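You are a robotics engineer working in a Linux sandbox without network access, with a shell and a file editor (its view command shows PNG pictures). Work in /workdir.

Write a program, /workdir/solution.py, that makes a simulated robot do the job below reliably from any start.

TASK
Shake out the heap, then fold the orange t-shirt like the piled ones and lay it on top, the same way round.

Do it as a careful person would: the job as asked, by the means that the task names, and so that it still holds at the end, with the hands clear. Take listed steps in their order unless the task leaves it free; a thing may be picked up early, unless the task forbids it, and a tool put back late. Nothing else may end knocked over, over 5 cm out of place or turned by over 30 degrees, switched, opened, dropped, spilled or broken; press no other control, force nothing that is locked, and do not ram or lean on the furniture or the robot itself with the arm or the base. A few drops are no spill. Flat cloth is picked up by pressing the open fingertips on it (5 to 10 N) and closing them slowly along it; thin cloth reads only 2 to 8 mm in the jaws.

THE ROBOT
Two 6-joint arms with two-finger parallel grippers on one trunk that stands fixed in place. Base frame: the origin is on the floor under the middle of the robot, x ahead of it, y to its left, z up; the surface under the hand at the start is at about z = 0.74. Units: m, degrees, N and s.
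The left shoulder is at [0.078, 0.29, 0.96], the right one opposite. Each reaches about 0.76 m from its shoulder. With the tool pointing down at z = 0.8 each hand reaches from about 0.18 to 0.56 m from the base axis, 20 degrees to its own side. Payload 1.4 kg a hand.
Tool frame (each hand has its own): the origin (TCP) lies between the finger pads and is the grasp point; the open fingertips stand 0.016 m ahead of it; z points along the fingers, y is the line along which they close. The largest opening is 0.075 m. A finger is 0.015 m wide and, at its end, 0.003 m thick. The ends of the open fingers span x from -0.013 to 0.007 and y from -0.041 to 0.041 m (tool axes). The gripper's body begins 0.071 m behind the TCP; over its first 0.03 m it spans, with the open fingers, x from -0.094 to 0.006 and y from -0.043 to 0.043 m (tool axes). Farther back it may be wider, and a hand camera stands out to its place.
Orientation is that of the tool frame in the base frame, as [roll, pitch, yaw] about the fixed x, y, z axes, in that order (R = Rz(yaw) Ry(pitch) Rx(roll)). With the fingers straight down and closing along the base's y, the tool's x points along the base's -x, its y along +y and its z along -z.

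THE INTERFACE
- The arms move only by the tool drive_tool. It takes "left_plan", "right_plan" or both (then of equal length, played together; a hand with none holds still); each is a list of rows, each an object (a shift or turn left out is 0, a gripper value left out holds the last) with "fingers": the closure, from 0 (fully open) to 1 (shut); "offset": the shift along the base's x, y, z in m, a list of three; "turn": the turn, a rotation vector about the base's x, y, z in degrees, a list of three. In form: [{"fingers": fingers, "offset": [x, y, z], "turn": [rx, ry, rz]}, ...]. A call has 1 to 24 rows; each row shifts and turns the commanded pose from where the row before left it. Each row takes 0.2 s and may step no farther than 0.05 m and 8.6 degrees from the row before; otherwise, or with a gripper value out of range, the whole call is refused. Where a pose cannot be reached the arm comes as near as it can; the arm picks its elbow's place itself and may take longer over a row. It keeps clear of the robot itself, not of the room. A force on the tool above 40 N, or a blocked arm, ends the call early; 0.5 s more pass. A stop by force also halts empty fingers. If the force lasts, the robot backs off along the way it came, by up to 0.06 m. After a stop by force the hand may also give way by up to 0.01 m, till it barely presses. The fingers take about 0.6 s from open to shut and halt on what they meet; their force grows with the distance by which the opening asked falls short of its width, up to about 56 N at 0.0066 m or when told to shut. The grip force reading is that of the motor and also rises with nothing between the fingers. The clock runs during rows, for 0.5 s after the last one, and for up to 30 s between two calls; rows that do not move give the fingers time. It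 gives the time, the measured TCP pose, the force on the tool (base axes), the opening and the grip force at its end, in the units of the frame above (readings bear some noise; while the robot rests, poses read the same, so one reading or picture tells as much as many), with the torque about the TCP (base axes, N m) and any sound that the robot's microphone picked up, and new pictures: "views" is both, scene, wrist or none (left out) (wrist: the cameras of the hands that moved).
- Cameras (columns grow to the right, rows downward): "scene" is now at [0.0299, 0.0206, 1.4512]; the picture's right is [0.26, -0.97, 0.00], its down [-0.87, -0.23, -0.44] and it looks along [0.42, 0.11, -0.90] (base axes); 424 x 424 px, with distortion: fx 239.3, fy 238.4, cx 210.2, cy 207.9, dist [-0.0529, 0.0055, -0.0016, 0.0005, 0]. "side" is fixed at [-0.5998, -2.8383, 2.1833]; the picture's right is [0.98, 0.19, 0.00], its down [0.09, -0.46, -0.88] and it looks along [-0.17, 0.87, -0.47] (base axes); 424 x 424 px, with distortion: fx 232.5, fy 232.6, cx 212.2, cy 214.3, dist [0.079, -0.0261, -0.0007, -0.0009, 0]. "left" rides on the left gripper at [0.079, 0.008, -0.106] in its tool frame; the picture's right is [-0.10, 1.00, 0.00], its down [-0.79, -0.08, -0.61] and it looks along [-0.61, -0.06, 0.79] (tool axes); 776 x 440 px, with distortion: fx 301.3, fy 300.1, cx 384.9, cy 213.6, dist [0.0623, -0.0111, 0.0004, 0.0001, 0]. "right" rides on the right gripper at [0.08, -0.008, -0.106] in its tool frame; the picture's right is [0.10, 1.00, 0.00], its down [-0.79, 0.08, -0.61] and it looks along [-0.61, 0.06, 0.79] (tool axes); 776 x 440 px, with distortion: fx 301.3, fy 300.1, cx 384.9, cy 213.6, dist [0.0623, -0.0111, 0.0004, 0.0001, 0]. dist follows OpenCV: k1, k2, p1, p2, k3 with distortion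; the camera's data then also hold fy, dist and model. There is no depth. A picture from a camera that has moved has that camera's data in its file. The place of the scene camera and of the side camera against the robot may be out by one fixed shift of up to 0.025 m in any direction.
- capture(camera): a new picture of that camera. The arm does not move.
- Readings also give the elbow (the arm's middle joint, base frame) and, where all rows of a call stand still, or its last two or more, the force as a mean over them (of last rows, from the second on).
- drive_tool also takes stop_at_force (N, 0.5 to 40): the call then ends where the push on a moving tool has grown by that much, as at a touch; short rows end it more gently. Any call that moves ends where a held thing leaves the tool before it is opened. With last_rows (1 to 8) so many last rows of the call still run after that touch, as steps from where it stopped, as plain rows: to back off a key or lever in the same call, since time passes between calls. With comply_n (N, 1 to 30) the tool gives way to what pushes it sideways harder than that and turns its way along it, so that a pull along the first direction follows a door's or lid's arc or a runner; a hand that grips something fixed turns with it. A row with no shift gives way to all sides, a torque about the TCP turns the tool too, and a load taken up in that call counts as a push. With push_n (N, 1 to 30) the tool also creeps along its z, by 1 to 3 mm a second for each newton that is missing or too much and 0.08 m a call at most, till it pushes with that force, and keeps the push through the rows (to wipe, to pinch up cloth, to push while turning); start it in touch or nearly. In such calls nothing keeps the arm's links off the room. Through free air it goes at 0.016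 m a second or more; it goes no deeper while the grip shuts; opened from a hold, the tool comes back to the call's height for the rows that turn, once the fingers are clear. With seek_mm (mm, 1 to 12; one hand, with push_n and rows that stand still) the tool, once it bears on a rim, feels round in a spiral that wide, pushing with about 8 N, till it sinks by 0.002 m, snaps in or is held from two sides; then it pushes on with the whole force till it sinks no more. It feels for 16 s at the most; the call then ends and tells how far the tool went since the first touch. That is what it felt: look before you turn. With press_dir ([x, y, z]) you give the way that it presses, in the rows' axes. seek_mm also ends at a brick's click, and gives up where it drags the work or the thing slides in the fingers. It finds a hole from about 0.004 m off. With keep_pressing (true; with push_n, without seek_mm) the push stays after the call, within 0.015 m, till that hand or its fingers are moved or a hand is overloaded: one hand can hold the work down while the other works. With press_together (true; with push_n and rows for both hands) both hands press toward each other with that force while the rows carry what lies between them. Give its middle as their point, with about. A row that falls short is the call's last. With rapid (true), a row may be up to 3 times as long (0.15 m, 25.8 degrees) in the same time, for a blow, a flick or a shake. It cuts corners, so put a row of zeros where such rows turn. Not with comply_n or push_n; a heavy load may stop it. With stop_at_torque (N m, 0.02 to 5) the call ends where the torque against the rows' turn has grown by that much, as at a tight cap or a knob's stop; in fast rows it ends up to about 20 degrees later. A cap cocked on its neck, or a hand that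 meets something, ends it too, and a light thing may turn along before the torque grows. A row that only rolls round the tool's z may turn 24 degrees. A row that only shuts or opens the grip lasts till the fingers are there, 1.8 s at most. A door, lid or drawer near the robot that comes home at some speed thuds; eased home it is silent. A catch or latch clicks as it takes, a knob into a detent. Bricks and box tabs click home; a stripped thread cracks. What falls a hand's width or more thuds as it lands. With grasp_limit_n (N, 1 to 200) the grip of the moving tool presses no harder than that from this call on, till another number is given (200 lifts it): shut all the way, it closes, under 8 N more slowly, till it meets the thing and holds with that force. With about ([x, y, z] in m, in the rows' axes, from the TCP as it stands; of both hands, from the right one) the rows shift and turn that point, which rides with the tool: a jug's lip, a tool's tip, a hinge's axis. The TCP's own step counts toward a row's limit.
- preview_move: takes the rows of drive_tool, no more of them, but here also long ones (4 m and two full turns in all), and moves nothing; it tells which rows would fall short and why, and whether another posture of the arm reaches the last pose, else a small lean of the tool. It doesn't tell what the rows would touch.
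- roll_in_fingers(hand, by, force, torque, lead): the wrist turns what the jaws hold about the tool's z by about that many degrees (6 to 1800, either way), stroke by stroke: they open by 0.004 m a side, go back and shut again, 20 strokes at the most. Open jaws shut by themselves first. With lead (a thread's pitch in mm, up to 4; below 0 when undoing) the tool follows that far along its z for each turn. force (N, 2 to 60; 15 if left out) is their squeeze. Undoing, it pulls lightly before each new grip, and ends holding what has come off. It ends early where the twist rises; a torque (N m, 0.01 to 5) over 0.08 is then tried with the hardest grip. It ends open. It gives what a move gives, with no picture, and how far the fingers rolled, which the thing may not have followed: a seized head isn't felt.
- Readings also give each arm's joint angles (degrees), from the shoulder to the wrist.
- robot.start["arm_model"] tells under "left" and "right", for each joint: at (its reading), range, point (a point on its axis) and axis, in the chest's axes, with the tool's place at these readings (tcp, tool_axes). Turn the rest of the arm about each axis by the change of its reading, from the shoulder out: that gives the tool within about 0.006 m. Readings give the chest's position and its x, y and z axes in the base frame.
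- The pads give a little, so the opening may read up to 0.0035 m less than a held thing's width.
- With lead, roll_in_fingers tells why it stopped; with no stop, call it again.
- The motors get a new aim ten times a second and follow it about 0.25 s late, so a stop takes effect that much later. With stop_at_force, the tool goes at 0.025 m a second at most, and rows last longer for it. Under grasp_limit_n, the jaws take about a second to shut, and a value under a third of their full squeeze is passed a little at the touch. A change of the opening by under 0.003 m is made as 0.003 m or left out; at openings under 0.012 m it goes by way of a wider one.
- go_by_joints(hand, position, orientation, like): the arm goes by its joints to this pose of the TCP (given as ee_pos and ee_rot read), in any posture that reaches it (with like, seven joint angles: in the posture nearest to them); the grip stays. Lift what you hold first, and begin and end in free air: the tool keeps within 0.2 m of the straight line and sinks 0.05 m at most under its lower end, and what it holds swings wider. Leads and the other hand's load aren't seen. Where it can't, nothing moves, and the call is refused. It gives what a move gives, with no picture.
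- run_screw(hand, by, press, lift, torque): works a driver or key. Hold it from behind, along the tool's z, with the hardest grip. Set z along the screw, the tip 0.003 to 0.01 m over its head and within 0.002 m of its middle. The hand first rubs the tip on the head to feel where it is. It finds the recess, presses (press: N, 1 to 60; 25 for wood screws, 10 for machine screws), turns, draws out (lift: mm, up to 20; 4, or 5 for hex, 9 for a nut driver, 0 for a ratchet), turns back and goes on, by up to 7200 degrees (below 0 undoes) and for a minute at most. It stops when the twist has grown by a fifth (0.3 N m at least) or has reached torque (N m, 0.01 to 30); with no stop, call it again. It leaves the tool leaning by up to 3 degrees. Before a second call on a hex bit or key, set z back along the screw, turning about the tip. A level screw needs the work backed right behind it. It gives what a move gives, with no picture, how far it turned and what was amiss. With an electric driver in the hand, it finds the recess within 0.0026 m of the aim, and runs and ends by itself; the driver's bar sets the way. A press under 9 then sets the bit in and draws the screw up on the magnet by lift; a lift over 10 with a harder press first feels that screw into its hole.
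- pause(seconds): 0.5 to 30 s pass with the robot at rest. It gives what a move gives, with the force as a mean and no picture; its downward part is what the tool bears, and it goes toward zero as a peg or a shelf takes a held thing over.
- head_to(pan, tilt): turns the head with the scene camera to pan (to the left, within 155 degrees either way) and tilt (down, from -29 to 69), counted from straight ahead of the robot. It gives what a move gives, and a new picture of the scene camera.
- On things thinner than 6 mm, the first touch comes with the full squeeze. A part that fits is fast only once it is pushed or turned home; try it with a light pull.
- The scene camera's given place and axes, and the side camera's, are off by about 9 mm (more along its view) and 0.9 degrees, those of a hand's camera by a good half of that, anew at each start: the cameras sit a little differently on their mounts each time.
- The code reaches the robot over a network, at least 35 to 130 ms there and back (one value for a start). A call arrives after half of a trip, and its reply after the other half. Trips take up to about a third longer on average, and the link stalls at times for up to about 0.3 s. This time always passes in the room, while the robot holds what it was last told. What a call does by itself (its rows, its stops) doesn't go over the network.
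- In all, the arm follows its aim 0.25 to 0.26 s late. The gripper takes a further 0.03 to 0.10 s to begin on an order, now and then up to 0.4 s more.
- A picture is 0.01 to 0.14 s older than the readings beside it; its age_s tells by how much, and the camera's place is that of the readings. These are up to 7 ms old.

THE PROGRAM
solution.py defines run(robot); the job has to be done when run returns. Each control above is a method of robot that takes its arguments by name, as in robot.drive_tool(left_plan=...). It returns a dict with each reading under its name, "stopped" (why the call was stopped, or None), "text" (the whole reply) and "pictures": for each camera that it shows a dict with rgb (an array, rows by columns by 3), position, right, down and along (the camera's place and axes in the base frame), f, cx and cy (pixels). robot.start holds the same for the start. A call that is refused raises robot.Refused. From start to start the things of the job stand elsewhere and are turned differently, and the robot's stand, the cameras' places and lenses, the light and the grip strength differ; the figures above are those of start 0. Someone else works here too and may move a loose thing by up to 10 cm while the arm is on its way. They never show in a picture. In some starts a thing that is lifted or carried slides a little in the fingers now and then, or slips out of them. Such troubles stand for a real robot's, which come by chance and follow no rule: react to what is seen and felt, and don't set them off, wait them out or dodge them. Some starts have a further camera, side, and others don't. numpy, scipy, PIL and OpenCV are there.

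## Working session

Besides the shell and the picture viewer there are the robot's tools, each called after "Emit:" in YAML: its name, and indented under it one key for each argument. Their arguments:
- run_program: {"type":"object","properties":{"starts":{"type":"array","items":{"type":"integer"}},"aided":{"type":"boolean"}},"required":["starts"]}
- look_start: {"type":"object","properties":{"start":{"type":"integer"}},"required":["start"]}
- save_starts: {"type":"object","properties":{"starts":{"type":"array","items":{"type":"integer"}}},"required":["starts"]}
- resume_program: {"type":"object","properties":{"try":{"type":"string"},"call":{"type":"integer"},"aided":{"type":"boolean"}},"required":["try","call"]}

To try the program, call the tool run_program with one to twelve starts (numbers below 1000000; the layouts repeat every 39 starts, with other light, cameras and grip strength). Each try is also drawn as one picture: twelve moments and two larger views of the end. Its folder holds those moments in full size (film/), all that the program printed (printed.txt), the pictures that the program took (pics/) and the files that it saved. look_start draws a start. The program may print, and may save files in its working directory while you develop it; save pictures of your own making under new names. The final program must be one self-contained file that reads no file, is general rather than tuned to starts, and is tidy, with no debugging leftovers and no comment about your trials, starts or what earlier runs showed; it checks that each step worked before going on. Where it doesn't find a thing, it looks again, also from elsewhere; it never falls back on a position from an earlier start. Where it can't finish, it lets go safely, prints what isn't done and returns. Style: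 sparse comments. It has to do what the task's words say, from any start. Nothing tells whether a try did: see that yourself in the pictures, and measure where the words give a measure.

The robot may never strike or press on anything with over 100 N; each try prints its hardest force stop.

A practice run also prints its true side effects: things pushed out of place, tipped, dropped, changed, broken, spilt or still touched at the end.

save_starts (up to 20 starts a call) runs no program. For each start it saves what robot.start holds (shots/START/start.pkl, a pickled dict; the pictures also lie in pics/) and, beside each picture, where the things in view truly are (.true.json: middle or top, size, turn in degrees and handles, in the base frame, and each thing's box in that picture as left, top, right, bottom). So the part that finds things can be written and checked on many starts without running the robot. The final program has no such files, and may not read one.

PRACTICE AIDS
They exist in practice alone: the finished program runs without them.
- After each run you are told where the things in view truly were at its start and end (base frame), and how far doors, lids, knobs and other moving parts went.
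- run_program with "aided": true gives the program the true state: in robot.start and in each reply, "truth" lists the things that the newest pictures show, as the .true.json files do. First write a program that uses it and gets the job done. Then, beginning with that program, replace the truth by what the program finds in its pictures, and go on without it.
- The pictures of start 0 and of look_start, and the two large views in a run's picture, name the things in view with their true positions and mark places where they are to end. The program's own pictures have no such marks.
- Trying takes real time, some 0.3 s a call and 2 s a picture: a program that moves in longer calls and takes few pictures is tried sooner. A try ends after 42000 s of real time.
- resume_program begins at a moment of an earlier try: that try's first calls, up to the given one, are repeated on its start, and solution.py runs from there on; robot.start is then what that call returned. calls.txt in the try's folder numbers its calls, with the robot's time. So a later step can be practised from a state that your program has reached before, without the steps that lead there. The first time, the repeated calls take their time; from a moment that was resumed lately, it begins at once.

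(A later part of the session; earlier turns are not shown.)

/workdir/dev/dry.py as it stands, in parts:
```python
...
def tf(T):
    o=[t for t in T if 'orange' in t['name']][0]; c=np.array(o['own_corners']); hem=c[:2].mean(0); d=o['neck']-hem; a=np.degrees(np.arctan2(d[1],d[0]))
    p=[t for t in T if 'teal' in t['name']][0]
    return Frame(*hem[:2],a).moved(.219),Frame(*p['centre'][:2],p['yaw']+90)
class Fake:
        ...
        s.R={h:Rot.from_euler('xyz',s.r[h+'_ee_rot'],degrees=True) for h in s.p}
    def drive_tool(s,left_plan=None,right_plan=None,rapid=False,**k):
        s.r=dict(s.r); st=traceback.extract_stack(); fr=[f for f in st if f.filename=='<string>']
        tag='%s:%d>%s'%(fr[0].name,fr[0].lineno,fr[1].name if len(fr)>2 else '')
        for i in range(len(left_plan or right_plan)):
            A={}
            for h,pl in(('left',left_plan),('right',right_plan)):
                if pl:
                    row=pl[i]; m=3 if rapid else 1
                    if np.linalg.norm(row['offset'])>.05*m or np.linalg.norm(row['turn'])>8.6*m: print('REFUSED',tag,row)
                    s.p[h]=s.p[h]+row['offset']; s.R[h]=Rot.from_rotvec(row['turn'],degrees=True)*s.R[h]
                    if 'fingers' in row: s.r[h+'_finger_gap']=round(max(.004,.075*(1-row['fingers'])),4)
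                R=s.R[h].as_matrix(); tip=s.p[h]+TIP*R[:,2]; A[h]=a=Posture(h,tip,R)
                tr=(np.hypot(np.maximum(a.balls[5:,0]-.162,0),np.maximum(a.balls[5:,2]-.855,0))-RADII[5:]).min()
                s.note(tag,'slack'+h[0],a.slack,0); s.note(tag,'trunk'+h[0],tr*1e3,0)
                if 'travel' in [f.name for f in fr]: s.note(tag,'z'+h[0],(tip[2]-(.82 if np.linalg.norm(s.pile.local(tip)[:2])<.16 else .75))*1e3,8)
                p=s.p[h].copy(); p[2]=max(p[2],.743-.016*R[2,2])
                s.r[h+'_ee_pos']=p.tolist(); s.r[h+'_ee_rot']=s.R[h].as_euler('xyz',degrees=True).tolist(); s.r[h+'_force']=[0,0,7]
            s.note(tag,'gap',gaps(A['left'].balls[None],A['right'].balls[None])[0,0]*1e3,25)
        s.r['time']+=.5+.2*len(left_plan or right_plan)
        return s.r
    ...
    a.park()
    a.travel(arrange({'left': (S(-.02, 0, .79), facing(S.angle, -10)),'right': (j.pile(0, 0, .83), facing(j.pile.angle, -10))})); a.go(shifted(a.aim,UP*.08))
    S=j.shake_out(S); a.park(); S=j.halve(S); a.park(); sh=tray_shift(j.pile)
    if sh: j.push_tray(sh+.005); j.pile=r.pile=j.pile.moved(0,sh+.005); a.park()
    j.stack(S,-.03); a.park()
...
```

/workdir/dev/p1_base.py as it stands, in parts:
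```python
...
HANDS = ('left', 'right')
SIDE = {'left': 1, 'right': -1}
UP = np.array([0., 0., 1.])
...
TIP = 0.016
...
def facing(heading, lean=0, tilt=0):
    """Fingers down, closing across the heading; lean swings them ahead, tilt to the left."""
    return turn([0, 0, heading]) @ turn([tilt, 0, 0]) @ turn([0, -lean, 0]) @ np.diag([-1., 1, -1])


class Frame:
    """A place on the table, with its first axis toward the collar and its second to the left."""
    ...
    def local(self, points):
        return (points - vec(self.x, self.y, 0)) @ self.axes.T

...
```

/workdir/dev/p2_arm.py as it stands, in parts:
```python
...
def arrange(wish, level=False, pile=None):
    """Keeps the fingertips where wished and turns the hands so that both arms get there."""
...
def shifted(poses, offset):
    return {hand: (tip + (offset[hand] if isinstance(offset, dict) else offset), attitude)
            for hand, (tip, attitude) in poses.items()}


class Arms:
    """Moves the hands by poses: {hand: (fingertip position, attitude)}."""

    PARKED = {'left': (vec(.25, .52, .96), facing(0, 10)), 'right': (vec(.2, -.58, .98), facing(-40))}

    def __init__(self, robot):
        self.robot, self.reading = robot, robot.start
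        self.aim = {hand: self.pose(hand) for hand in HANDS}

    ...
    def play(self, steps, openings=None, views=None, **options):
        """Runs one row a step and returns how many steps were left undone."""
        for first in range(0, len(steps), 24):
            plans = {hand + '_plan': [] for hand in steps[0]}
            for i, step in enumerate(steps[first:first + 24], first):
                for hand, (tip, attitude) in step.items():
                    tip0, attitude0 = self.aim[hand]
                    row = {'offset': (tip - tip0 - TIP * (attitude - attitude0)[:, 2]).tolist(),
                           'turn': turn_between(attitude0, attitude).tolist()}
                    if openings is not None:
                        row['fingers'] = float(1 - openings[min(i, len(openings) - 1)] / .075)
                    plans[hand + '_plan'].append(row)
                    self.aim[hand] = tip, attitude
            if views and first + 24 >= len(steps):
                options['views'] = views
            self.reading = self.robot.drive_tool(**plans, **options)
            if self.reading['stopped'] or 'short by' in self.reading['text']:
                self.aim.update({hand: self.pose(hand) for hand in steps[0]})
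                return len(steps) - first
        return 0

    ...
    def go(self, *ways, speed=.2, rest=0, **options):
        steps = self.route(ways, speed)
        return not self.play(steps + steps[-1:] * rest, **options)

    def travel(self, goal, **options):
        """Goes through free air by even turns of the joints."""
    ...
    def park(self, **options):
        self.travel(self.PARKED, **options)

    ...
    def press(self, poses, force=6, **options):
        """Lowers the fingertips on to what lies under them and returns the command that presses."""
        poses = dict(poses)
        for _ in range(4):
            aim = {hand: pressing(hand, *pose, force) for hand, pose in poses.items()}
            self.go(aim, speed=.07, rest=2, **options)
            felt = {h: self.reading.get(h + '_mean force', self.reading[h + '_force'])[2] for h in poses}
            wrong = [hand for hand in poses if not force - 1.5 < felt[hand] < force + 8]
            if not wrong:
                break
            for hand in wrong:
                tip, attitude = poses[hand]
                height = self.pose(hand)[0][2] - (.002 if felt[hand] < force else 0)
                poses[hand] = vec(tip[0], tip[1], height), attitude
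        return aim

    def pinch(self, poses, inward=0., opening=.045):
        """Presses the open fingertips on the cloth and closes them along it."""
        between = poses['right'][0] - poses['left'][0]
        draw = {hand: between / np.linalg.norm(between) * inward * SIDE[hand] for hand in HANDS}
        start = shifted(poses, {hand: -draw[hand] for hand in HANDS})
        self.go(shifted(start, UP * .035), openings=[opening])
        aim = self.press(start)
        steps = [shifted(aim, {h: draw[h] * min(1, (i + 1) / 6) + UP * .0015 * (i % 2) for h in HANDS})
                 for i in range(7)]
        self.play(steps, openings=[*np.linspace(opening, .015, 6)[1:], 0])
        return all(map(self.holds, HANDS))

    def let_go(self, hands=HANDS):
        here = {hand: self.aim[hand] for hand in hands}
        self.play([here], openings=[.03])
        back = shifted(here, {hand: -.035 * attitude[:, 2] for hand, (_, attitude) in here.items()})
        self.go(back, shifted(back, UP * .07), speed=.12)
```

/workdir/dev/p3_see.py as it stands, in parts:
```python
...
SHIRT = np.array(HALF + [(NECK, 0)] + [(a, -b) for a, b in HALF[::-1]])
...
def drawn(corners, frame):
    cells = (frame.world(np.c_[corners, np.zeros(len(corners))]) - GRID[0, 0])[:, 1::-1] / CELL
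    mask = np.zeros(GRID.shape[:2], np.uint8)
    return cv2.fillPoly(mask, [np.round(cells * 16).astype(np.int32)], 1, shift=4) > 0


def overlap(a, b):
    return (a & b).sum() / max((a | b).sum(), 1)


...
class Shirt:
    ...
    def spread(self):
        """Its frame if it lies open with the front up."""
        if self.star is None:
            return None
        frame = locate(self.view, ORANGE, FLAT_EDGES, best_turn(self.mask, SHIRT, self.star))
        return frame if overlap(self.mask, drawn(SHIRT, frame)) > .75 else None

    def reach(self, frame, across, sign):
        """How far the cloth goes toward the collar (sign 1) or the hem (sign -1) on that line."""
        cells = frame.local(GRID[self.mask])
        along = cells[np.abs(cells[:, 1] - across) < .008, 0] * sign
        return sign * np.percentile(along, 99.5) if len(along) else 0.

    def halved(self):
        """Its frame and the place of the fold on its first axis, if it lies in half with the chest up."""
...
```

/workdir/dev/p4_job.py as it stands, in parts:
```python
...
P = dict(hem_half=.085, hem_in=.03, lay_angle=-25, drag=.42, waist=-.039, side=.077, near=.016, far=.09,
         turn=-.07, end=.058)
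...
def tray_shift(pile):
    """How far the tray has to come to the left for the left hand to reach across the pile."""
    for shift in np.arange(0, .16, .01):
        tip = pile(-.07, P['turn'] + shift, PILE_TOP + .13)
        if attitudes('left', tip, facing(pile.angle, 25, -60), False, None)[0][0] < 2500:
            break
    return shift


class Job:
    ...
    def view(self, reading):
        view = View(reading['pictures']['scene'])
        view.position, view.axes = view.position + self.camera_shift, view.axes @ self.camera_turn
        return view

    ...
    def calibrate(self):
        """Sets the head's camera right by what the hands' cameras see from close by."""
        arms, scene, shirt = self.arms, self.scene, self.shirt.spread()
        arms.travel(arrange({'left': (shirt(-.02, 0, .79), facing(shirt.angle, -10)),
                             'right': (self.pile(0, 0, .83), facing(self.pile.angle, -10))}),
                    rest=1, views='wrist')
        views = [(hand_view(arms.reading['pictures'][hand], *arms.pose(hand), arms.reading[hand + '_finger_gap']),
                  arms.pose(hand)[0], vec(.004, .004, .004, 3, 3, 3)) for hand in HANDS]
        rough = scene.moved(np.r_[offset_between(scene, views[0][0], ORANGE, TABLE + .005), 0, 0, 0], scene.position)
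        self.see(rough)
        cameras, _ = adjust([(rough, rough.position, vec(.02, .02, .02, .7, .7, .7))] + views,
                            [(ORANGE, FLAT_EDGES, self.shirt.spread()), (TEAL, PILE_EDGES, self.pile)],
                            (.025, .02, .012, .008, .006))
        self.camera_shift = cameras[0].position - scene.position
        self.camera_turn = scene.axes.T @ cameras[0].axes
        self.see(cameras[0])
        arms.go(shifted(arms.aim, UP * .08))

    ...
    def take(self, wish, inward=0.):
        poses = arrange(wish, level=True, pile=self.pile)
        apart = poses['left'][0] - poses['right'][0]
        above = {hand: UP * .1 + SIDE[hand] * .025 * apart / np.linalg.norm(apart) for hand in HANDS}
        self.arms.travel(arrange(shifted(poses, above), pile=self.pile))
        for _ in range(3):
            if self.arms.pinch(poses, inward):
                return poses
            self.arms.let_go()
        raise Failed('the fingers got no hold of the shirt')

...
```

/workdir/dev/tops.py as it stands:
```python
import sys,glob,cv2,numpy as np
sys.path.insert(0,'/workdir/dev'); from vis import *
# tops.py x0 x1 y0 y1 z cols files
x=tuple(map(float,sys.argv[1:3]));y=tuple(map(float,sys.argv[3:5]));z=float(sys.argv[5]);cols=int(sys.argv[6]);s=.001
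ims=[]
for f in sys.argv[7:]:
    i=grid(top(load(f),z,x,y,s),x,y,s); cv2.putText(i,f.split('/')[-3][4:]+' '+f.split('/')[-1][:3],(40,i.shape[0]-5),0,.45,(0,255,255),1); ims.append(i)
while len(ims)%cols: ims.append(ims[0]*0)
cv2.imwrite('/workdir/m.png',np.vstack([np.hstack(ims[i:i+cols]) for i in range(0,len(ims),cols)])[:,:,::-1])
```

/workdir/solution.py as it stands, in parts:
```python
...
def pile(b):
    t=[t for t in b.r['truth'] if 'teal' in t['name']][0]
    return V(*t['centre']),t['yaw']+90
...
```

```bash
cd /workdir && python3 - <<'E'
import re
p='dev/p2_arm.py'; s=open(p).read()
s=s.replace('''class Arms:''','''def parted(poses, distance):
    """The poses with each hand that much farther from the other one."""
    line = poses['left'][0] - poses['right'][0]
    return shifted(poses, {hand: line / np.linalg.norm(line) * distance * SIDE[hand] for hand in HANDS})


class Arms:''')
a=s.index('    def pinch('); 
s=s[:a]+'''    def pinch(self, poses, inward=0., opening=.045):
        """Presses the open fingertips on the cloth and closes them along it."""
        start = parted(poses, inward)
        self.go(shifted(start, UP * .035), openings=[opening])
        aim = self.press(start)
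        steps = [shifted(parted(aim, -inward * min(1, (i + 1) / 6)), UP * .0015 * (i % 2)) for i in range(7)]
        self.play(steps, openings=[*np.linspace(opening, .015, 6)[1:], 0])
        return all(map(self.holds, HANDS))

    def let_go(self):
        self.play([self.aim], openings=[.03])
        back = shifted(self.aim, {hand: -.035 * attitude[:, 2] for hand, (_, attitude) in self.aim.items()})
        self.go(arrange(back), arrange(shifted(parted(back, .025), UP * .07)), speed=.12)


'''
open(p,'w').write(s)
p='dev/p4_job.py'; s=open(p).read()
s=s.replace("arms.go(shifted(arms.aim, UP * .08))","arms.go(arrange(shifted(arms.aim, UP * .07)))")
s=s.replace('''        apart = poses['left'][0] - poses['right'][0]
        above = {hand: UP * .1 + SIDE[hand] * .025 * apart / np.linalg.norm(apart) for hand in HANDS}
        self.arms.travel(arrange(shifted(poses, above), pile=self.pile))
''','''        self.arms.travel(arrange(shifted(parted(poses, .025), UP * .1), pile=self.pile))
''')
s=s.replace("[0][0] < 2500","[0][0] < 1500")
open(p,'w').write(s)
p='dev/dry.py'; s=open(p).read()
s=s.replace("a.go(shifted(a.aim,UP*.08))","a.go(arrange(shifted(a.aim,UP*.07)))").replace("'slack'+h[0],a.slack,0)","'slack'+h[0],a.slack,-2)")
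open(p,'w').write(s)
E
cat > dev/dbg.py <<'E'


# ================================================================ development only
import os, time, traceback, pickle
START = int(os.getcwd().split('start')[-1].split('_')[0]) if 'start' in os.getcwd() else 0
LOG = open('log.txt', 'w')
def log(*a): print(*a, file=LOG, flush=True)
def truth_frames(T):
    o = [t for t in T if 'orange' in t['name']]; p = [t for t in T if 'teal' in t['name']]
    return (o[0] if o else None), (Frame(*p[0]['centre'][:2], p[0]['yaw'] + 90) if p else None)
def fs(f): return 'None' if f is None else '(%.3f %.3f %.1f)' % (f.x, f.y, f.angle)
class Spy:
    def __init__(s, robot): s.robot = robot; s.start = robot.start; s.Refused = robot.Refused; s.t0 = time.time(); s.job = None; s.n = 0; s.T = robot.start.get('truth')
    def __getattr__(s, name):
        def call(**k):
            fr = [f.name for f in traceback.extract_stack()[:-1] if f.name not in ('<module>', 'run', 'run0', 'play', 'go', '<listcomp>', 'see')]
            fr = fr[fr.index('do') + 1:] if 'do' in fr else fr[-3:]
            tag = '>'.join(fr)
            if name == 'drive_tool' and 'views' not in k:
                for key, v in SPY_VIEWS.items():
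                    if tag.startswith(key[0]) and key[1] in tag: k['views'] = v
            r = getattr(s.robot, name)(**k); s.n += 1
            line = '%03d %-28s t=%.0f/%.0f' % (s.n, tag, r.get('time', 0), time.time() - s.t0)
            if name == 'drive_tool':
                for h in HANDS:
                    if h + '_plan' in k:
                        R = Rotation.from_euler('xyz', r[h + '_ee_rot'], degrees=True).as_matrix(); p = np.array(r[h + '_ee_pos']) + TIP * R[:, 2]
                        line += ' | %s %s e%s F%s g%.4f' % (h[0], p.round(3), ((p - s.job.arms.aim[h][0]) * 1e3).round().astype(int), np.round(r.get(h + '_mean force', r[h + '_force'])).astype(int), r[h + '_finger_gap'])
            log(line)
            if r.get('stopped') or 'short by' in r.get('text', ''):
                t = [l for l in r['text'].split('\n') if 'short by' in l or 'stopped in' in l]; log('   !!', t); print('!!', s.n, tag, str(t)[:160])
            if r.get('truth') and r.get('pictures'):
                s.T = r['truth']; o, p = truth_frames(s.T)
                if o: log('      T', 'c', o['centre'], 'top', o['top_z'], 'open', o['lies_open'], 'neck', o['neck'], 'own', o['own_corners'], 'pile', fs(p))
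            return r
        return call
SPY_VIEWS = {('shake_out', 'carry'): 'scene', ('halve', 'carry'): 'scene', ('stack', 'carry'): 'both', ('push_tray', 'push_tray'): 'wrist'}
see0 = Job.see
def see(self, scene):
    ok = see0(self, scene); sh = self.shirt; sp = sh.spread(); hv = sh.halved() if sp is None else None
    msg = 'see: pile %s area %.4f' % (fs(self.pile), sh.area)
    if sp: msg += ' spread %s ov %.3f hem %s' % (fs(sp), overlap(sh.mask, drawn(SHIRT, sp)), [round(sh.reach(sp, a, -1), 3) for a in (.1, 0, -.1)])
    if hv: msg += ' halved %s fold %.3f slope %.2f hemtips %s' % (fs(hv[0]), hv[1], hv[2], [round(sh.reach(hv[0], a, 1), 3) for a in (.125, -.125)])
    if self.robot.T:
        o, p = truth_frames(self.robot.T); f = sp or (hv and hv[0])
        if p and self.pile: msg += ' | pile err %s %.1f' % ((p.local(self.pile(0, 0))[:2] * 1e3).round(), self.pile.angle - p.angle)
        if o and f: msg += ' neck %s open %.2f top %.3f hem %s' % ((f.local(np.array(o['neck']))[:2] * 1e3).round(), o['lies_open'], o['top_z'], (f.local(np.array(o['own_corners'][:2]))[:, :2] * 1e3).round().tolist())
    log('   ', msg); print(self.robot.n, msg)
    return ok
Job.see = see
init0 = Job.__init__
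def init(self, robot): init0(self, robot); robot.job = self
Job.__init__ = init
run0 = run
def closeup(spy):
    job = spy.job; p = job.pile
    if spy.T: p = truth_frames(spy.T)[1] or p
    job.arms.travel(arrange({'right': (p(.0, 0, .93), facing(p.angle, -15))}), views='wrist', openings=[.075])
    job.arms.travel(arrange({'right': (p(-.02, -.12, .90), facing(p.angle + 90, 35))}), views='wrist')
    job.arms.park(views='scene')
    pickle.dump((job.camera_shift, job.camera_turn), open('cam.pkl', 'wb'))
    o, p = truth_frames(spy.T or [])
    if o and p: print('END c', (p.local(np.array(o['centre']))[:2] * 1e3).round(), 'top', o['top_z'], 'neck', (p.local(np.array(o['neck']))[:2] * 1e3).round(), 'own', (p.local(np.array(o['own_corners'])) * 1e3).round().astype(int).tolist())
def run(robot):
    spy = Spy(robot)
    if 'VARIANTS' in globals(): P.update(VARIANTS[START // 39 % len(VARIANTS)]); print(VARIANTS[START // 39 % len(VARIANTS)])
    try: run0(spy)
    except Failed as e: print('FAILED', e); return
    closeup(spy)
E
cat > dev/mk.sh <<'E'
#!/bin/bash
cd /workdir; cat dev/p1_base.py dev/p2_arm.py dev/p3_see.py dev/p4_job.py > solution.py
[ "$1" = final ] || cat dev/dbg.py $@ >> solution.py
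python3 -m py_compile solution.py && wc -l solution.py
E
chmod +x dev/mk.sh; dev/mk.sh; (python3 dev/dry.py 0 1 2 5 7 8 > /tmp/d1 & python3 dev/dry.py 11 12 14 16 17 19 > /tmp/d2; wait; cat /tmp/d1 /tmp/d2)
```

```text
769 solution.py
0 shift 0.04 t 111 {'push_tray:655>go': {'slackl': -5}}
1 shift 0.07 t 114 {'push_tray:651>press': {'slackr': -3}}
2 shift 0.00 t 78 {}
5 shift 0.00 t 77 {}
7 shift 0.00 t 78 {}
8 shift 0.00 t 79 {'stack:664>take': {'slackr': -4}, 'stack:667>carry': {'slackr': -2}}
11 shift 0.07 t 114 {}
12 shift 0.00 t 80 {'stack:664>take': {'slackr': -7}, 'stack:667>carry': {'slackr': -3}}
14 shift 0.06 t 114 {'push_tray:651>press': {'slackr': -5}, 'push_tray:653>go': {'slackr': -2}}
16 shift 0.00 t 79 {'stack:664>take': {'slackr': -3}}
17 shift 0.01 t 111 {}
19 shift 0.00 t 77 {}
```

Emit:
run_program:
  starts: [4,19,1,8,5,14]
  aided: true

```text
start 4: the program ran to its end; ended at 81 s after 31 calls; force stops 0; side effects: baby tee is still touched; picture: runs/018_start4/film.png
truly, at the start (base frame, m): orange baby t-shirt middle [0.443, 0.145, 0.742], its own corners (two of the hem, then the upper outer ends) [[0.223, 0.199, 0.742], [0.327, -0.049, 0.744], [0.604, -0.015, 0.743], [0.444, 0.371, 0.743]], the middle of its top edge [0.592, 0.206, 0.742], 100% lying open; folded teal t-shirt middle [0.42, -0.256, 0.794], turned -77.0 degrees; folded blue t-shirt middle [0.424, -0.249, 0.774], turned -77.0 degrees; folded cream t-shirt middle [0.422, -0.252, 0.754], turned -78.0 degrees; clothes tray middle [0.421, -0.255, 0.746], turned -77.0 degrees
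truly, at the end (base frame, m): orange baby t-shirt middle [0.396, -0.136, 1.003], its own corners (two of the hem, then the upper outer ends) [[0.478, -0.113, 1.091], [0.444, -0.103, 0.889], [0.444, -0.159, 0.847], [0.393, -0.107, 0.965]], the middle of its top edge [0.468, -0.135, 1.062], 13% lying open; folded teal t-shirt middle [0.42, -0.256, 0.794], turned -77.0 degrees; folded blue t-shirt middle [0.424, -0.249, 0.774], turned -77.0 degrees; folded cream t-shirt middle [0.422, -0.252, 0.754], turned -78.0 degrees; clothes tray middle [0.421, -0.255, 0.746], turned -77.0 degrees
2 see: pile (0.434 -0.266 13.9) area 0.1005 spread (0.492 0.154 22.5) ov 0.961 hem [np.float64(-0.218), np.float64(-0.217), np.float64(-0.217)] neck [113.  10.] open 1.00 top 0.749 hem [[-231.0, 145.0], [-230.0, -124.0]]
3 see: pile (0.418 -0.268 13.9) area 0.1005 spread (0.476 0.152 22.5) ov 0.961 hem [np.float64(-0.218), np.float64(-0.217), np.float64(-0.217)] | pile err [ -4. -11.] 0.9 neck [128.   5.] open 1.00 top 0.749 hem [[-215.0, 140.0], [-214.0, -129.0]]
3 see: pile (0.419 -0.259 14.2) area 0.1006 spread (0.476 0.159 22.8) ov 0.959 hem [np.float64(-0.218), np.float64(-0.218), np.float64(-0.218)] | pile err [-2. -3.] 1.2 neck [125.  -2.] open 1.00 top 0.749 hem [[-218.0, 135.0], [-218.0, -134.0]]
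15 see: pile (0.419 -0.259 14.1) area 0.0840 spread (0.491 0.117 -31.7) ov 0.791 hem [np.float64(-0.166), np.float64(-0.209), np.float64(-0.195)] neck [115.   9.] open 0.88 top 0.773 hem [[-229.0, 84.0], [-195.0, -127.0]]
25 see: pile (0.419 -0.259 14.2) area 0.0491 halved (0.399 0.089 -61.5) fold -0.039 slope 0.09 hemtips [np.float64(0.092), np.float64(0.101)] neck [126.  10.] open 0.53 top 0.768 hem [[147.0, 84.0], [89.0, -125.0]]
FAILED the shirt slipped out of the fingers

start 19: the program ran to its end; ended at 99 s after 39 calls; force stops 0; side effects: none; picture: runs/018_start19/film.png
truly, at the start (base frame, m): orange baby t-shirt middle [0.42, 0.123, 0.742], its own corners (two of the hem, then the upper outer ends) [[0.221, 0.229, 0.742], [0.26, -0.037, 0.744], [0.538, -0.071, 0.743], [0.477, 0.342, 0.743]], the middle of its top edge [0.58, 0.146, 0.742], 100% lying open; folded teal t-shirt middle [0.409, -0.33, 0.794], turned -102.0 degrees; folded blue t-shirt middle [0.412, -0.337, 0.774], turned -101.0 degrees; folded cream t-shirt middle [0.409, -0.34, 0.754], turned -102.0 degrees; clothes tray middle [0.41, -0.329, 0.746], turned -102.0 degrees
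truly, at the end (base frame, m): orange baby t-shirt middle [0.396, -0.32, 0.819], its own corners (two of the hem, then the upper outer ends) [[0.414, -0.346, 0.826], [0.484, -0.36, 0.807], [0.416, -0.341, 0.805], [0.436, -0.338, 0.809]], the middle of its top edge [0.489, -0.328, 0.807], 30% lying open; folded teal t-shirt middle [0.409, -0.33, 0.794], turned -102.0 degrees; folded blue t-shirt middle [0.412, -0.337, 0.774], turned -101.0 degrees; folded cream t-shirt middle [0.409, -0.34, 0.754], turned -102.0 degrees; clothes tray middle [0.41, -0.329, 0.746], turned -102.0 degrees
2 see: pile (0.442 -0.329 -11.0) area 0.1078 spread (0.491 0.143 8.5) ov 0.960 hem [np.float64(-0.22), np.float64(-0.22), np.float64(-0.22)] | pile err [32.  8.] 1.0 neck [ 89. -10.] open 1.00 top 0.749 hem [[-254.0, 125.0], [-255.0, -144.0]]
3 see: pile (0.406 -0.347 -11.0) area 0.1078 spread (0.455 0.125 8.5) ov 0.960 hem [np.float64(-0.22), np.float64(-0.22), np.float64(-0.22)] | pile err [  1. -17.] 1.0 neck [127.   2.] open 1.00 top 0.749 hem [[-216.0, 137.0], [-217.0, -131.0]]
3 see: pile (0.405 -0.331 -11.1) area 0.1021 spread (0.455 0.129 8.5) ov 0.969 hem [np.float64(-0.219), np.float64(-0.218), np.float64(-0.219)] | pile err [-3. -2.] 0.9 neck [127.  -1.] open 1.00 top 0.749 hem [[-216.0, 134.0], [-217.0, -135.0]]
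15 see: pile (0.405 -0.331 -11.0) area 0.0816 spread (0.488 0.086 -10.9) ov 0.772 hem [np.float64(-0.185), np.float64(-0.205), np.float64(-0.159)] | pile err [-4. -2.] 1.0 neck [112. -58.] open 0.83 top 0.783 hem [[-175.0, 133.0], [-218.0, -64.0]]
25 see: pile (0.405 -0.331 -11.2) area 0.0489 halved (0.384 0.078 -73.8) fold -0.045 slope -0.16 hemtips [np.float64(0.096), np.float64(0.082)] | pile err [-3. -2.] 0.8 neck [128.  -3.] open 0.52 top 0.770 hem [[38.0, 147.0], [143.0, -51.0]]
END c [-15.   7.] top 0.846 neck [78. 19.] own [[8, -15, 826], [80, -14, 807], [9, -9, 805], [28, -2, 809]]

start 1: the program ran to its end; ended at 116 s after 50 calls; force stops 0; side effects: tee tray was pushed out of place; picture: runs/018_start1/film.png
truly, at the start (base frame, m): orange baby t-shirt middle [0.498, 0.038, 0.742], its own corners (two of the hem, then the upper outer ends) [[0.31, 0.165, 0.742], [0.321, -0.104, 0.744], [0.594, -0.167, 0.743], [0.576, 0.251, 0.743]], the middle of its top edge [0.658, 0.045, 0.742], 100% lying open; folded teal t-shirt middle [0.431, -0.394, 0.794], turned -63.0 degrees; folded blue t-shirt middle [0.433, -0.39, 0.774], turned -63.0 degrees; folded cream t-shirt middle [0.432, -0.393, 0.754], turned -64.0 degrees; clothes tray middle [0.432, -0.393, 0.746], turned -63.0 degrees
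truly, at the end (base frame, m): orange baby t-shirt middle [0.427, 0.041, 0.749], its own corners (two of the hem, then the upper outer ends) [[0.522, 0.007, 0.744], [0.347, -0.057, 0.742], [0.302, -0.026, 0.741], [0.553, 0.088, 0.741]], the middle of its top edge [0.467, -0.032, 0.749], 48% lying open; folded blue t-shirt middle [0.409, -0.318, 0.774], turned -68.0 degrees; folded teal t-shirt middle [0.407, -0.326, 0.794], turned -69.0 degrees; folded cream t-shirt middle [0.408, -0.322, 0.754], turned -70.0 degrees; clothes tray middle [0.407, -0.324, 0.746], turned -69.0 degrees; small cog tray middle [0.595, 0.27, 0.476], turned 90.0 degrees
2 see: pile (0.449 -0.426 28.1) area 0.1041 spread (0.539 0.020 3.7) ov 0.974 hem [np.float64(-0.219), np.float64(-0.219), np.float64(-0.219)] | pile err [  1. -36.] 1.1 neck [120.  18.] open 1.00 top 0.749 hem [[-219.0, 160.0], [-226.0, -109.0]]
3 see: pile (0.451 -0.424 28.1) area 0.1041 spread (0.541 0.022 3.7) ov 0.974 hem [np.float64(-0.219), np.float64(-0.219), np.float64(-0.219)] | pile err [  4. -35.] 1.1 neck [118.  16.] open 1.00 top 0.749 hem [[-221.0, 158.0], [-228.0, -111.0]]
3 see: pile (0.439 -0.403 28.1) area 0.1023 spread (0.535 0.035 3.1) ov 0.970 hem [np.float64(-0.219), np.float64(-0.219), np.float64(-0.218)] | pile err [  3. -11.] 1.1 neck [124.   3.] open 1.00 top 0.749 hem [[-217.0, 142.0], [-221.0, -128.0]]
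15 see: pile (0.439 -0.403 28.3) area 0.0884 spread (0.501 0.075 -26.4) ov 0.841 hem [np.float64(-0.17), np.float64(-0.216), np.float64(-0.212)] | pile err [  3. -11.] 1.3 neck [117.   9.] open 0.91 top 0.766 hem [[-219.0, 80.0], [-213.0, -128.0]]
25 see: pile (0.439 -0.403 27.6) area 0.0493 halved (0.397 0.087 -61.6) fold -0.039 slope 0.15 hemtips [np.float64(0.097), np.float64(0.106)] | pile err [  3. -11.] 0.6 neck [119.  -4.] open 0.50 top 0.771 hem [[92.0, 75.0], [89.0, -123.0]]
33 see: pile (0.412 -0.334 22.1) area 0.0493 halved (0.397 0.087 -61.6) fold -0.039 slope 0.15 hemtips [np.float64(0.097), np.float64(0.106)] | pile err [  2. -10.] 1.1 neck [119.  -4.] open 0.50 top 0.771 hem [[92.0, 75.0], [89.0, -123.0]]
FAILED the fingers got no hold of the shirt

start 8: the program ran to its end; ended at 91 s after 41 calls; force stops 0; side effects: none; picture: runs/018_start8/film.png
truly, at the start (base frame, m): orange baby t-shirt middle [0.48, 0.203, 0.742], its own corners (two of the hem, then the upper outer ends) [[0.283, 0.315, 0.742], [0.315, 0.048, 0.744], [0.592, 0.006, 0.743], [0.541, 0.421, 0.743]], the middle of its top edge [0.639, 0.223, 0.742], 100% lying open; folded teal t-shirt middle [0.404, -0.201, 0.794], turned -96.0 degrees; folded blue t-shirt middle [0.407, -0.205, 0.774], turned -96.0 degrees; folded cream t-shirt middle [0.404, -0.209, 0.754], turned -97.0 degrees; clothes tray middle [0.405, -0.201, 0.746], turned -96.0 degrees
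truly, at the end (base frame, m): orange baby t-shirt middle [0.424, 0.086, 0.749], its own corners (two of the hem, then the upper outer ends) [[0.529, 0.022, 0.742], [0.349, 0.001, 0.742], [0.293, 0.054, 0.741], [0.542, 0.101, 0.741]], the middle of its top edge [0.452, 0.005, 0.757], 48% lying open; folded blue t-shirt middle [0.407, -0.205, 0.774], turned -96.0 degrees; folded teal t-shirt middle [0.404, -0.201, 0.794], turned -96.0 degrees; folded cream t-shirt middle [0.404, -0.209, 0.754], turned -97.0 degrees; clothes tray middle [0.405, -0.201, 0.746], turned -96.0 degrees; small cog tray middle [0.545, 0.42, 0.476], turned 90.0 degrees; birch play board middle [0.545, 0.12, 0.374], turned 90.0 degrees
2 see: pile (0.394 -0.191 -5.5) area 0.0963 spread (0.505 0.214 7.3) ov 0.918 hem [np.float64(-0.217), np.float64(-0.217), np.float64(-0.216)] neck [135.  -8.] open 1.00 top 0.749 hem [[-207.0, 129.0], [-209.0, -140.0]]
3 see: pile (0.412 -0.197 -5.5) area 0.0963 spread (0.523 0.208 7.3) ov 0.918 hem [np.float64(-0.217), np.float64(-0.217), np.float64(-0.216)] | pile err [7. 5.] 0.5 neck [117.   0.] open 1.00 top 0.749 hem [[-224.0, 137.0], [-226.0, -132.0]]
3 see: pile (0.403 -0.204 -5.2) area 0.1012 spread (0.515 0.208 7.2) ov 0.962 hem [np.float64(-0.218), np.float64(-0.218), np.float64(-0.218)] | pile err [-0. -3.] 0.8 neck [125.  -1.] open 1.00 top 0.749 hem [[-217.0, 135.0], [-219.0, -134.0]]
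15 see: pile (0.403 -0.204 -5.6) area 0.0882 spread (0.503 0.169 -25.4) ov 0.840 hem [np.float64(-0.211), np.float64(-0.215), np.float64(-0.214)] neck [120.  -6.] open 0.91 top 0.763 hem [[-218.0, 103.0], [-218.0, -121.0]]
25 see: pile (0.403 -0.204 -4.7) area 0.0498 halved (0.395 0.143 -66.9) fold -0.043 slope 0.02 hemtips [np.float64(0.109), np.float64(0.097)] neck [128.   1.] open 0.52 top 0.766 hem [[113.0, 128.0], [99.0, -108.0]]
FAILED the fingers got no hold of the shirt

start 5: the program ran to its end; ended at 100 s after 39 calls; force stops 0; side effects: none; picture: runs/018_start5/film.png
truly, at the start (base frame, m): orange baby t-shirt middle [0.421, 0.04, 0.742], its own corners (two of the hem, then the upper outer ends) [[0.236, 0.171, 0.742], [0.241, -0.098, 0.744], [0.512, -0.167, 0.743], [0.504, 0.251, 0.743]], the middle of its top edge [0.581, 0.043, 0.742], 100% lying open; folded teal t-shirt middle [0.394, -0.364, 0.794], turned -112.0 degrees; folded blue t-shirt middle [0.396, -0.371, 0.774], turned -112.0 degrees; folded cream t-shirt middle [0.392, -0.372, 0.754], turned -113.0 degrees; clothes tray middle [0.395, -0.363, 0.746], turned -112.0 degrees
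truly, at the end (base frame, m): orange baby t-shirt middle [0.378, -0.375, 0.812], its own corners (two of the hem, then the upper outer ends) [[0.44, -0.382, 0.806], [0.42, -0.406, 0.806], [0.391, -0.413, 0.805], [0.388, -0.409, 0.818]], the middle of its top edge [0.476, -0.384, 0.806], 34% lying open; folded teal t-shirt middle [0.394, -0.364, 0.794], turned -112.0 degrees; folded blue t-shirt middle [0.396, -0.371, 0.774], turned -112.0 degrees; folded cream t-shirt middle [0.392, -0.372, 0.754], turned -113.0 degrees; clothes tray middle [0.395, -0.363, 0.746], turned -112.0 degrees
2 see: pile (0.386 -0.358 -21.3) area 0.1032 spread (0.453 0.051 1.0) ov 0.976 hem [np.float64(-0.219), np.float64(-0.219), np.float64(-0.219)] | pile err [-10.   3.] 0.7 neck [128. -10.] open 1.00 top 0.749 hem [[-215.0, 124.0], [-215.0, -145.0]]
3 see: pile (0.386 -0.360 -21.3) area 0.1032 spread (0.453 0.049 1.0) ov 0.976 hem [np.float64(-0.219), np.float64(-0.219), np.float64(-0.219)] | pile err [-9.  1.] 0.7 neck [128.  -8.] open 1.00 top 0.749 hem [[-215.0, 126.0], [-215.0, -143.0]]
3 see: pile (0.392 -0.361 -21.0) area 0.1017 spread (0.455 0.045 1.4) ov 0.968 hem [np.float64(-0.219), np.float64(-0.217), np.float64(-0.218)] | pile err [-3.  2.] 1.0 neck [125.  -5.] open 1.00 top 0.749 hem [[-216.0, 131.0], [-218.0, -138.0]]
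15 see: pile (0.392 -0.361 -21.3) area 0.0794 spread (0.462 0.084 -15.5) ov 0.757 hem [np.float64(-0.169), np.float64(-0.187), np.float64(-0.129)] | pile err [-4.  2.] 0.7 neck [129.  -4.] open 0.83 top 0.782 hem [[-152.0, 133.0], [-199.0, -66.0]]
25 see: pile (0.392 -0.361 -21.2) area 0.0483 halved (0.397 0.089 -68.7) fold -0.042 slope -0.02 hemtips [np.float64(0.1), np.float64(0.095)] | pile err [-3.  2.] 0.8 neck [132.   1.] open 0.50 top 0.776 hem [[95.0, 133.0], [99.0, -77.0]]
END c [-11. -16.] top 0.836 neck [84. 12.] own [[49, 1, 806], [40, -29, 806], [16, -47, 805], [11, -44, 818]]

start 14: the program crashed; ended at 77 s after 33 calls; force stops 0; side effects: none; picture: runs/018_start14/film.png
truly, at the start (base frame, m): orange baby t-shirt middle [0.467, 0.064, 0.742], its own corners (two of the hem, then the upper outer ends) [[0.28, 0.192, 0.742], [0.289, -0.077, 0.744], [0.561, -0.142, 0.743], [0.547, 0.276, 0.743]], the middle of its top edge [0.627, 0.07, 0.742], 100% lying open; folded teal t-shirt middle [0.372, -0.405, 0.794], turned -64.0 degrees; folded blue t-shirt middle [0.374, -0.4, 0.774], turned -64.0 degrees; folded cream t-shirt middle [0.373, -0.403, 0.754], turned -65.0 degrees; clothes tray middle [0.373, -0.404, 0.746], turned -64.0 degrees
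truly, at the end (base frame, m): orange baby t-shirt middle [0.409, 0.035, 0.748], its own corners (two of the hem, then the upper outer ends) [[0.547, -0.014, 0.743], [0.322, -0.108, 0.742], [0.286, -0.019, 0.741], [0.512, 0.114, 0.741]], the middle of its top edge [0.451, -0.025, 0.747], 53% lying open; folded teal t-shirt middle [0.34, -0.336, 0.794], turned -69.0 degrees; folded blue t-shirt middle [0.343, -0.331, 0.774], turned -68.0 degrees; clothes tray middle [0.351, -0.362, 0.746], turned -62.0 degrees; folded cream t-shirt middle [0.342, -0.335, 0.754], turned -70.0 degrees
2 see: pile (0.382 -0.405 25.3) area 0.1050 spread (0.522 0.071 1.2) ov 0.975 hem [np.float64(-0.219), np.float64(-0.22), np.float64(-0.22)] | pile err [ 9. -5.] -0.7 neck [105.  -3.] open 1.00 top 0.749 hem [[-239.0, 126.0], [-236.0, -143.0]]
3 see: pile (0.360 -0.419 25.3) area 0.1050 spread (0.500 0.057 1.2) ov 0.975 hem [np.float64(-0.219), np.float64(-0.22), np.float64(-0.22)] | pile err [-17.  -8.] -0.7 neck [128.  10.] open 1.00 top 0.749 hem [[-217.0, 140.0], [-214.0, -130.0]]
3 see: pile (0.365 -0.408 25.6) area 0.1019 spread (0.501 0.062 1.5) ov 0.969 hem [np.float64(-0.219), np.float64(-0.219), np.float64(-0.22)] | pile err [-7. -0.] -0.4 neck [126.   5.] open 1.00 top 0.749 hem [[-218.0, 136.0], [-216.0, -133.0]]
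15 see: pile (0.365 -0.408 25.7) area 0.0810 spread (0.512 0.078 -22.8) ov 0.765 hem [np.float64(-0.211), np.float64(-0.217), np.float64(-0.216)] | pile err [-7. -0.] -0.3 neck [109.  -7.] open 0.84 top 0.771 hem [[-223.0, 82.0], [-212.0, -128.0]]
25 see: pile (0.365 -0.408 25.7) area 0.0484 | pile err [-7. -0.] -0.3
33 see: pile (0.334 -0.341 20.8) area 0.0484 | pile err [-7. -3.] -0.2
Traceback (most recent call last):
  File "solution.py", line 767, in run
    try: run0(spy)
         ~~~~^^^^^
  File "solution.py", line 700, in run
    Job(robot).do()
    ~~~~~~~~~~~~~^^
  File "solution.py", line 692, in do
    self.stack(*self.shirt.halved()[:2])
                ~~~~~~~~~~~~~~~~~~~^^^^
TypeError: 'NoneType' object is not subscriptable
```

```bash
cd /workdir && ls runs/018_start4/pics | grep png | tr '\n' ' ' && python3 dev/tops.py .2 .72 -.2 .36 .745 3 runs/018_start{4,19,1,8,5,14}/pics/015_scene.png
```

```text
000_left.png 000_right.png 000_scene.png 000_side.png 002_scene.png 003_left.png 003_right.png 011_scene.png 013_scene.png 018_scene.png 024_scene.png 025_scene.png 030_scene.png 036_left.png 036_right.png 036_scene.png 037_left.png 037_right.png 037_scene.png Traceback (most recent call last):
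  File "/workdir/dev/tops.py", line 7, in <module>
    i=grid(top(load(f),z,x,y,s),x,y,s); cv2.putText(i,f.split('/')[-3][4:]+' '+f.split('/')[-1][:3],(40,i.shape[0]-5),0,.45,(0,255,255),1); ims.append(i)
               ~~~~^^^
  File "/workdir/dev/vis.py", line 3, in load
    c=json.load(open(p[:-4]+'.json')); c={k:(np.array(v) if isinstance(v,list) else v) for k,v in c.items()}
                ~~~~^^^^^^^^^^^^^^^^
FileNotFoundError: [Errno 2] No such file or directory: 'runs/018_start4/pics/015_scene.json'
```

View /workdir/m.png

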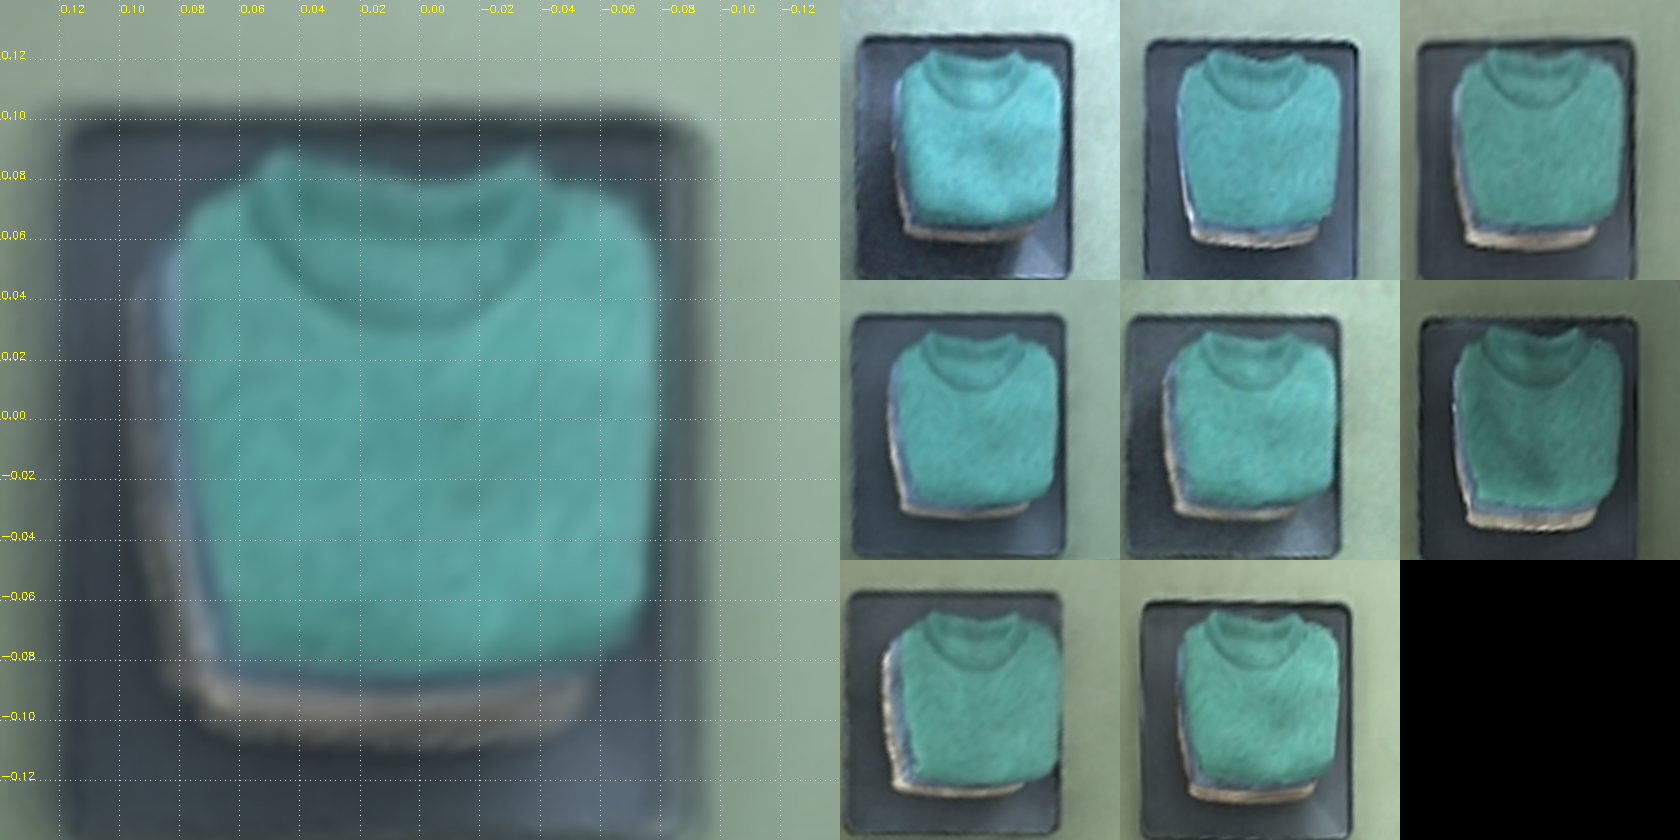

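```bash
cd /workdir && cut -c1-100 runs/018_start4/calls.txt | head -40; for n in 4 19 1 8 5 14; do ls runs/018_start$n/pics | grep scene.png | cut -c1-3 | tr '\n' ' '; echo; done; grep -v '^      T' runs/018_start4/log.txt | cut -c1-200 | grep -v see:
```

```text
1 3.4 s drive_tool
2 4.8 s head_to
3 8.2 s drive_tool
4 10.5 s drive_tool
5 12.5 s drive_tool
6 13.5 s drive_tool
7 15.3 s drive_tool
8 17.4 s drive_tool
9 22.1 s drive_tool
10 24.4 s drive_tool
11 29.8 s drive_tool
12 30.8 s drive_tool
13 32.8 s drive_tool
14 37.1 s drive_tool
15 37.2 s capture
16 41.7 s drive_tool
17 42.7 s drive_tool
18 44.7 s drive_tool
19 47.5 s drive_tool
20 52.2 s drive_tool
21 55.9 s drive_tool
22 56.9 s drive_tool
23 58.8 s drive_tool
24 63.0 s drive_tool
25 63.1 s capture
26 67.8 s drive_tool
27 68.8 s drive_tool
28 71.1 s drive_tool
29 73.3 s drive_tool
30 76.6 s drive_tool
31 80.5 s drive_tool
000 002 011 013 018 024 025 030 036 037 
000 002 011 013 018 024 025 030 036 037 038 039 047 
000 002 011 013 018 025 026 031 042 
000 002 011 013 018 024 025 030 
000 002 011 013 018 024 025 030 036 037 038 039 047 
000 002 011 013 018 024 025 030 041 
001 look>park>travel             t=3/2 | l [0.25  0.522 0.959] e[ 0  2 -1] F[2 1 0] g0.0750 | r [ 0.2   -0.58   0.982] e[0 0 2] F[1 0 0] g0.0750
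002 look                         t=5/3
003 calibrate>travel             t=8/6 | l [0.473 0.146 0.795] e[-1  0  5] F[-6  1  1] g0.0750 | r [ 0.432 -0.266  0.834] e[-2  0  4] F[-5 -1  0] g0.0750
004 calibrate                    t=10/9 | l [0.473 0.146 0.856] e[ 0  0 -4] F[10 -2  0] g0.0750 | r [ 0.434 -0.266  0.896] e[-1  0 -4] F[ 2  0 -1] g0.0750
005 shake_out>take>travel        t=12/11 | l [0.263 0.188 0.841] e[ 3  1 -1] F[ 5 -1 -1] g0.0750 | r [ 0.345 -0.016  0.838] e[ 1  0 -4] F[ 4  5 -1] g0.0750
006 shake_out>take>pinch         t=14/11 | l [0.269 0.178 0.778] e[ 6 -1  1] F[-1  0  2] g0.0450 | r [ 0.345 -0.006  0.782] e[4 0 5] F[4 2 1] g0.0450
007 shake_out>take>pinch>press   t=15/19 | l [0.269 0.179 0.742] e[ 4 -3  7] F[0 1 8] g0.0450 | r [ 0.336 -0.012  0.743] e[ 6  5 16] F[-1 -2  8] g0.0450
008 shake_out>take>pinch         t=17/36 | l [0.27  0.167 0.742] e[ 0 -1  7] F[-2  2  8] g0.0056 | r [0.334 0.004 0.743] e[ 8  7 15] F[ 0 -1  6] g0.0029
009 shake_out>carry>carry        t=22/75 | l [0.651 0.127 1.151] e[-1 -2  1] F[-7  1 -6] g0.0034 | r [ 0.577 -0.019  1.151] e[-5  3  1] F[-5 -3 -3] g0.0026
010 shake_out                    t=24/92 | l [0.656 0.129 1.112] e[  4   1 -13] F[ 6 -2  3] g0.0034 | r [ 0.582 -0.019  1.114] e[  0   3 -11] F[5 4 2] g0.0026
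011 shake_out>carry>carry        t=30/129 | l [0.368 0.263 0.764] e[5 0 4] F[0 0 2] g0.0034 | r [0.294 0.112 0.763] e[ 2 -1  3] F[-2 -5  1] g0.0026
012 shake_out>let_go             t=31/134 | l [0.367 0.264 0.763] e[5 0 3] F[ 0 -1  1] g0.0302 | r [0.295 0.113 0.763] e[2 0 3] F[-3 -5  1] g0.0296
013 shake_out>let_go             t=33/136 | l [0.366 0.293 0.858] e[-3 -1 -6] F[-1 -1 -2] g0.0302 | r [0.277 0.092 0.859] e[ 1 -1 -5] F[5 8 1] g0.0296
014 look>park>travel             t=37/139 | l [0.249 0.518 0.957] e[-1 -2 -3] F[-1 -4 -3] g0.0302 | r [ 0.199 -0.583  0.977] e[-1 -3 -3] F[ 1 -2  0] g0.0296
015 look                         t=0/139
016 halve>take>travel            t=42/142 | l [0.528 0.253 0.845] e[-1  1  3] F[-6  1 -1] g0.0302 | r [0.389 0.021 0.849] e[ 1 -2  7] F[ 0 -1  0] g0.0296
017 halve>take>pinch             t=43/143 | l [0.518 0.229 0.783] e[ 2 -2  6] F[-7  2  0] g0.0453 | r [0.401 0.039 0.782] e[ 1 -5  5] F[-4 -5  1] g0.0446
018 halve>take>pinch>press       t=45/150 | l [0.511 0.231 0.743] e[ 9 -1 20] F[-1 -1  8] g0.0451 | r [0.396 0.036 0.744] e[ 9  6 24] F[-3 -4  9] g0.0445
019 halve>take>pinch             t=48/171 | l [0.516 0.229 0.742] e[15 -3 19] F[-3  0  6] g0.0045 | r [0.397 0.039 0.743] e[10  9 23] F[-1 -1  8] g0.0018
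020 halve>carry>carry            t=52/209 | l [ 0.581 -0.037  0.945] e[  1   3 -10] F[ 2 -1  0] g0.0043 | r [ 0.379 -0.13   0.953] e[-1  3 -2] F[ 0 -1  0] g0.0018
021 halve>carry>carry            t=56/236 | l [0.489 0.158 0.759] e[ 2 -2  2] F[-4  0  2] g0.0043 | r [0.286 0.066 0.762] e[-1  0  5] F[1 2 0] g0.0018
022 halve>let_go                 t=57/242 | l [0.488 0.158 0.758] e[ 2 -2  1] F[-3  0  2] g0.0302 | r [0.287 0.067 0.761] e[0 1 4] F[-1 -2  1] g0.0298
023 halve>let_go                 t=59/248 | l [0.501 0.19  0.845] e[-3 -2 -8] F[-1 -1 -2] g0.0302 | r [0.259 0.054 0.854] e[ 0 -4 -7] F[ 2  4 -2] g0.0298
024 look>park>travel             t=63/250 | l [0.249 0.518 0.955] e[-1 -2 -5] F[2 2 0] g0.0302 | r [ 0.202 -0.582  0.979] e[ 2 -2 -1] F[ 1 -1  0] g0.0298
025 look                         t=0/251
026 stack>take>travel            t=68/254 | l [0.446 0.171 0.85 ] e[2 3 4] F[0 0 1] g0.0302 | r [0.526 0.022 0.85 ] e[ 4 -2  4] F[-9 -3  0] g0.0298
027 stack>take>pinch             t=69/254 | l [0.457 0.145 0.785] e[1 0 4] F[1 1 2] g0.0453 | r [0.517 0.047 0.79 ] e[7 1 9] F[1 1 2] g0.0446
028 stack>take>pinch>press       t=71/265 | l [0.445 0.15  0.745] e[ 9 -5 20] F[-4  2 11] g0.0450 | r [0.509 0.04  0.748] e[11 10 37] F[-2 -2  8] g0.0448
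029 stack>take>pinch             t=73/280 | l [0.455 0.153 0.745] e[19 -2 19] F[-3  2  8] g0.0016 | r [0.508 0.042 0.748] e[11 12 37] F[-1 -2  7] g0.0067
030 stack>carry>carry            t=77/304 | l [0.369 0.103 1.066] e[ 2  2 -4] F[-2  0 -2] g0.0016 | r [ 0.423 -0.004  1.064] e[-1  0 -6] F[6 2 2] g0.0064
031 stack>carry>carry            t=80/336 | l [ 0.315 -0.15   1.093] e[3 2 3] F[1 1 2] g0.0014 | r [ 0.427 -0.121  1.087] e[-2  2 -3] F[6 2 4] g0.0062
```

```bash
cd /workdir && cat > dev/pk.sh <<'E'
#!/bin/bash
# pk.sh cam index dirs -> file names
c=$1; i=$2; shift 2
for d in "$@"; do if [ $i -ge 0 ]; then ls $d/pics/*_$c.png | sed -n "$((i+1))p"; else ls $d/pics/*_$c.png | tail -n $((-i)) | head -1; fi; done
E
chmod +x dev/pk.sh; python3 dev/tops.py .2 .72 -.2 .36 .745 3 $(dev/pk.sh scene 4 runs/018_start{4,19,1,8,5,14})
```

```text
(no output)
```

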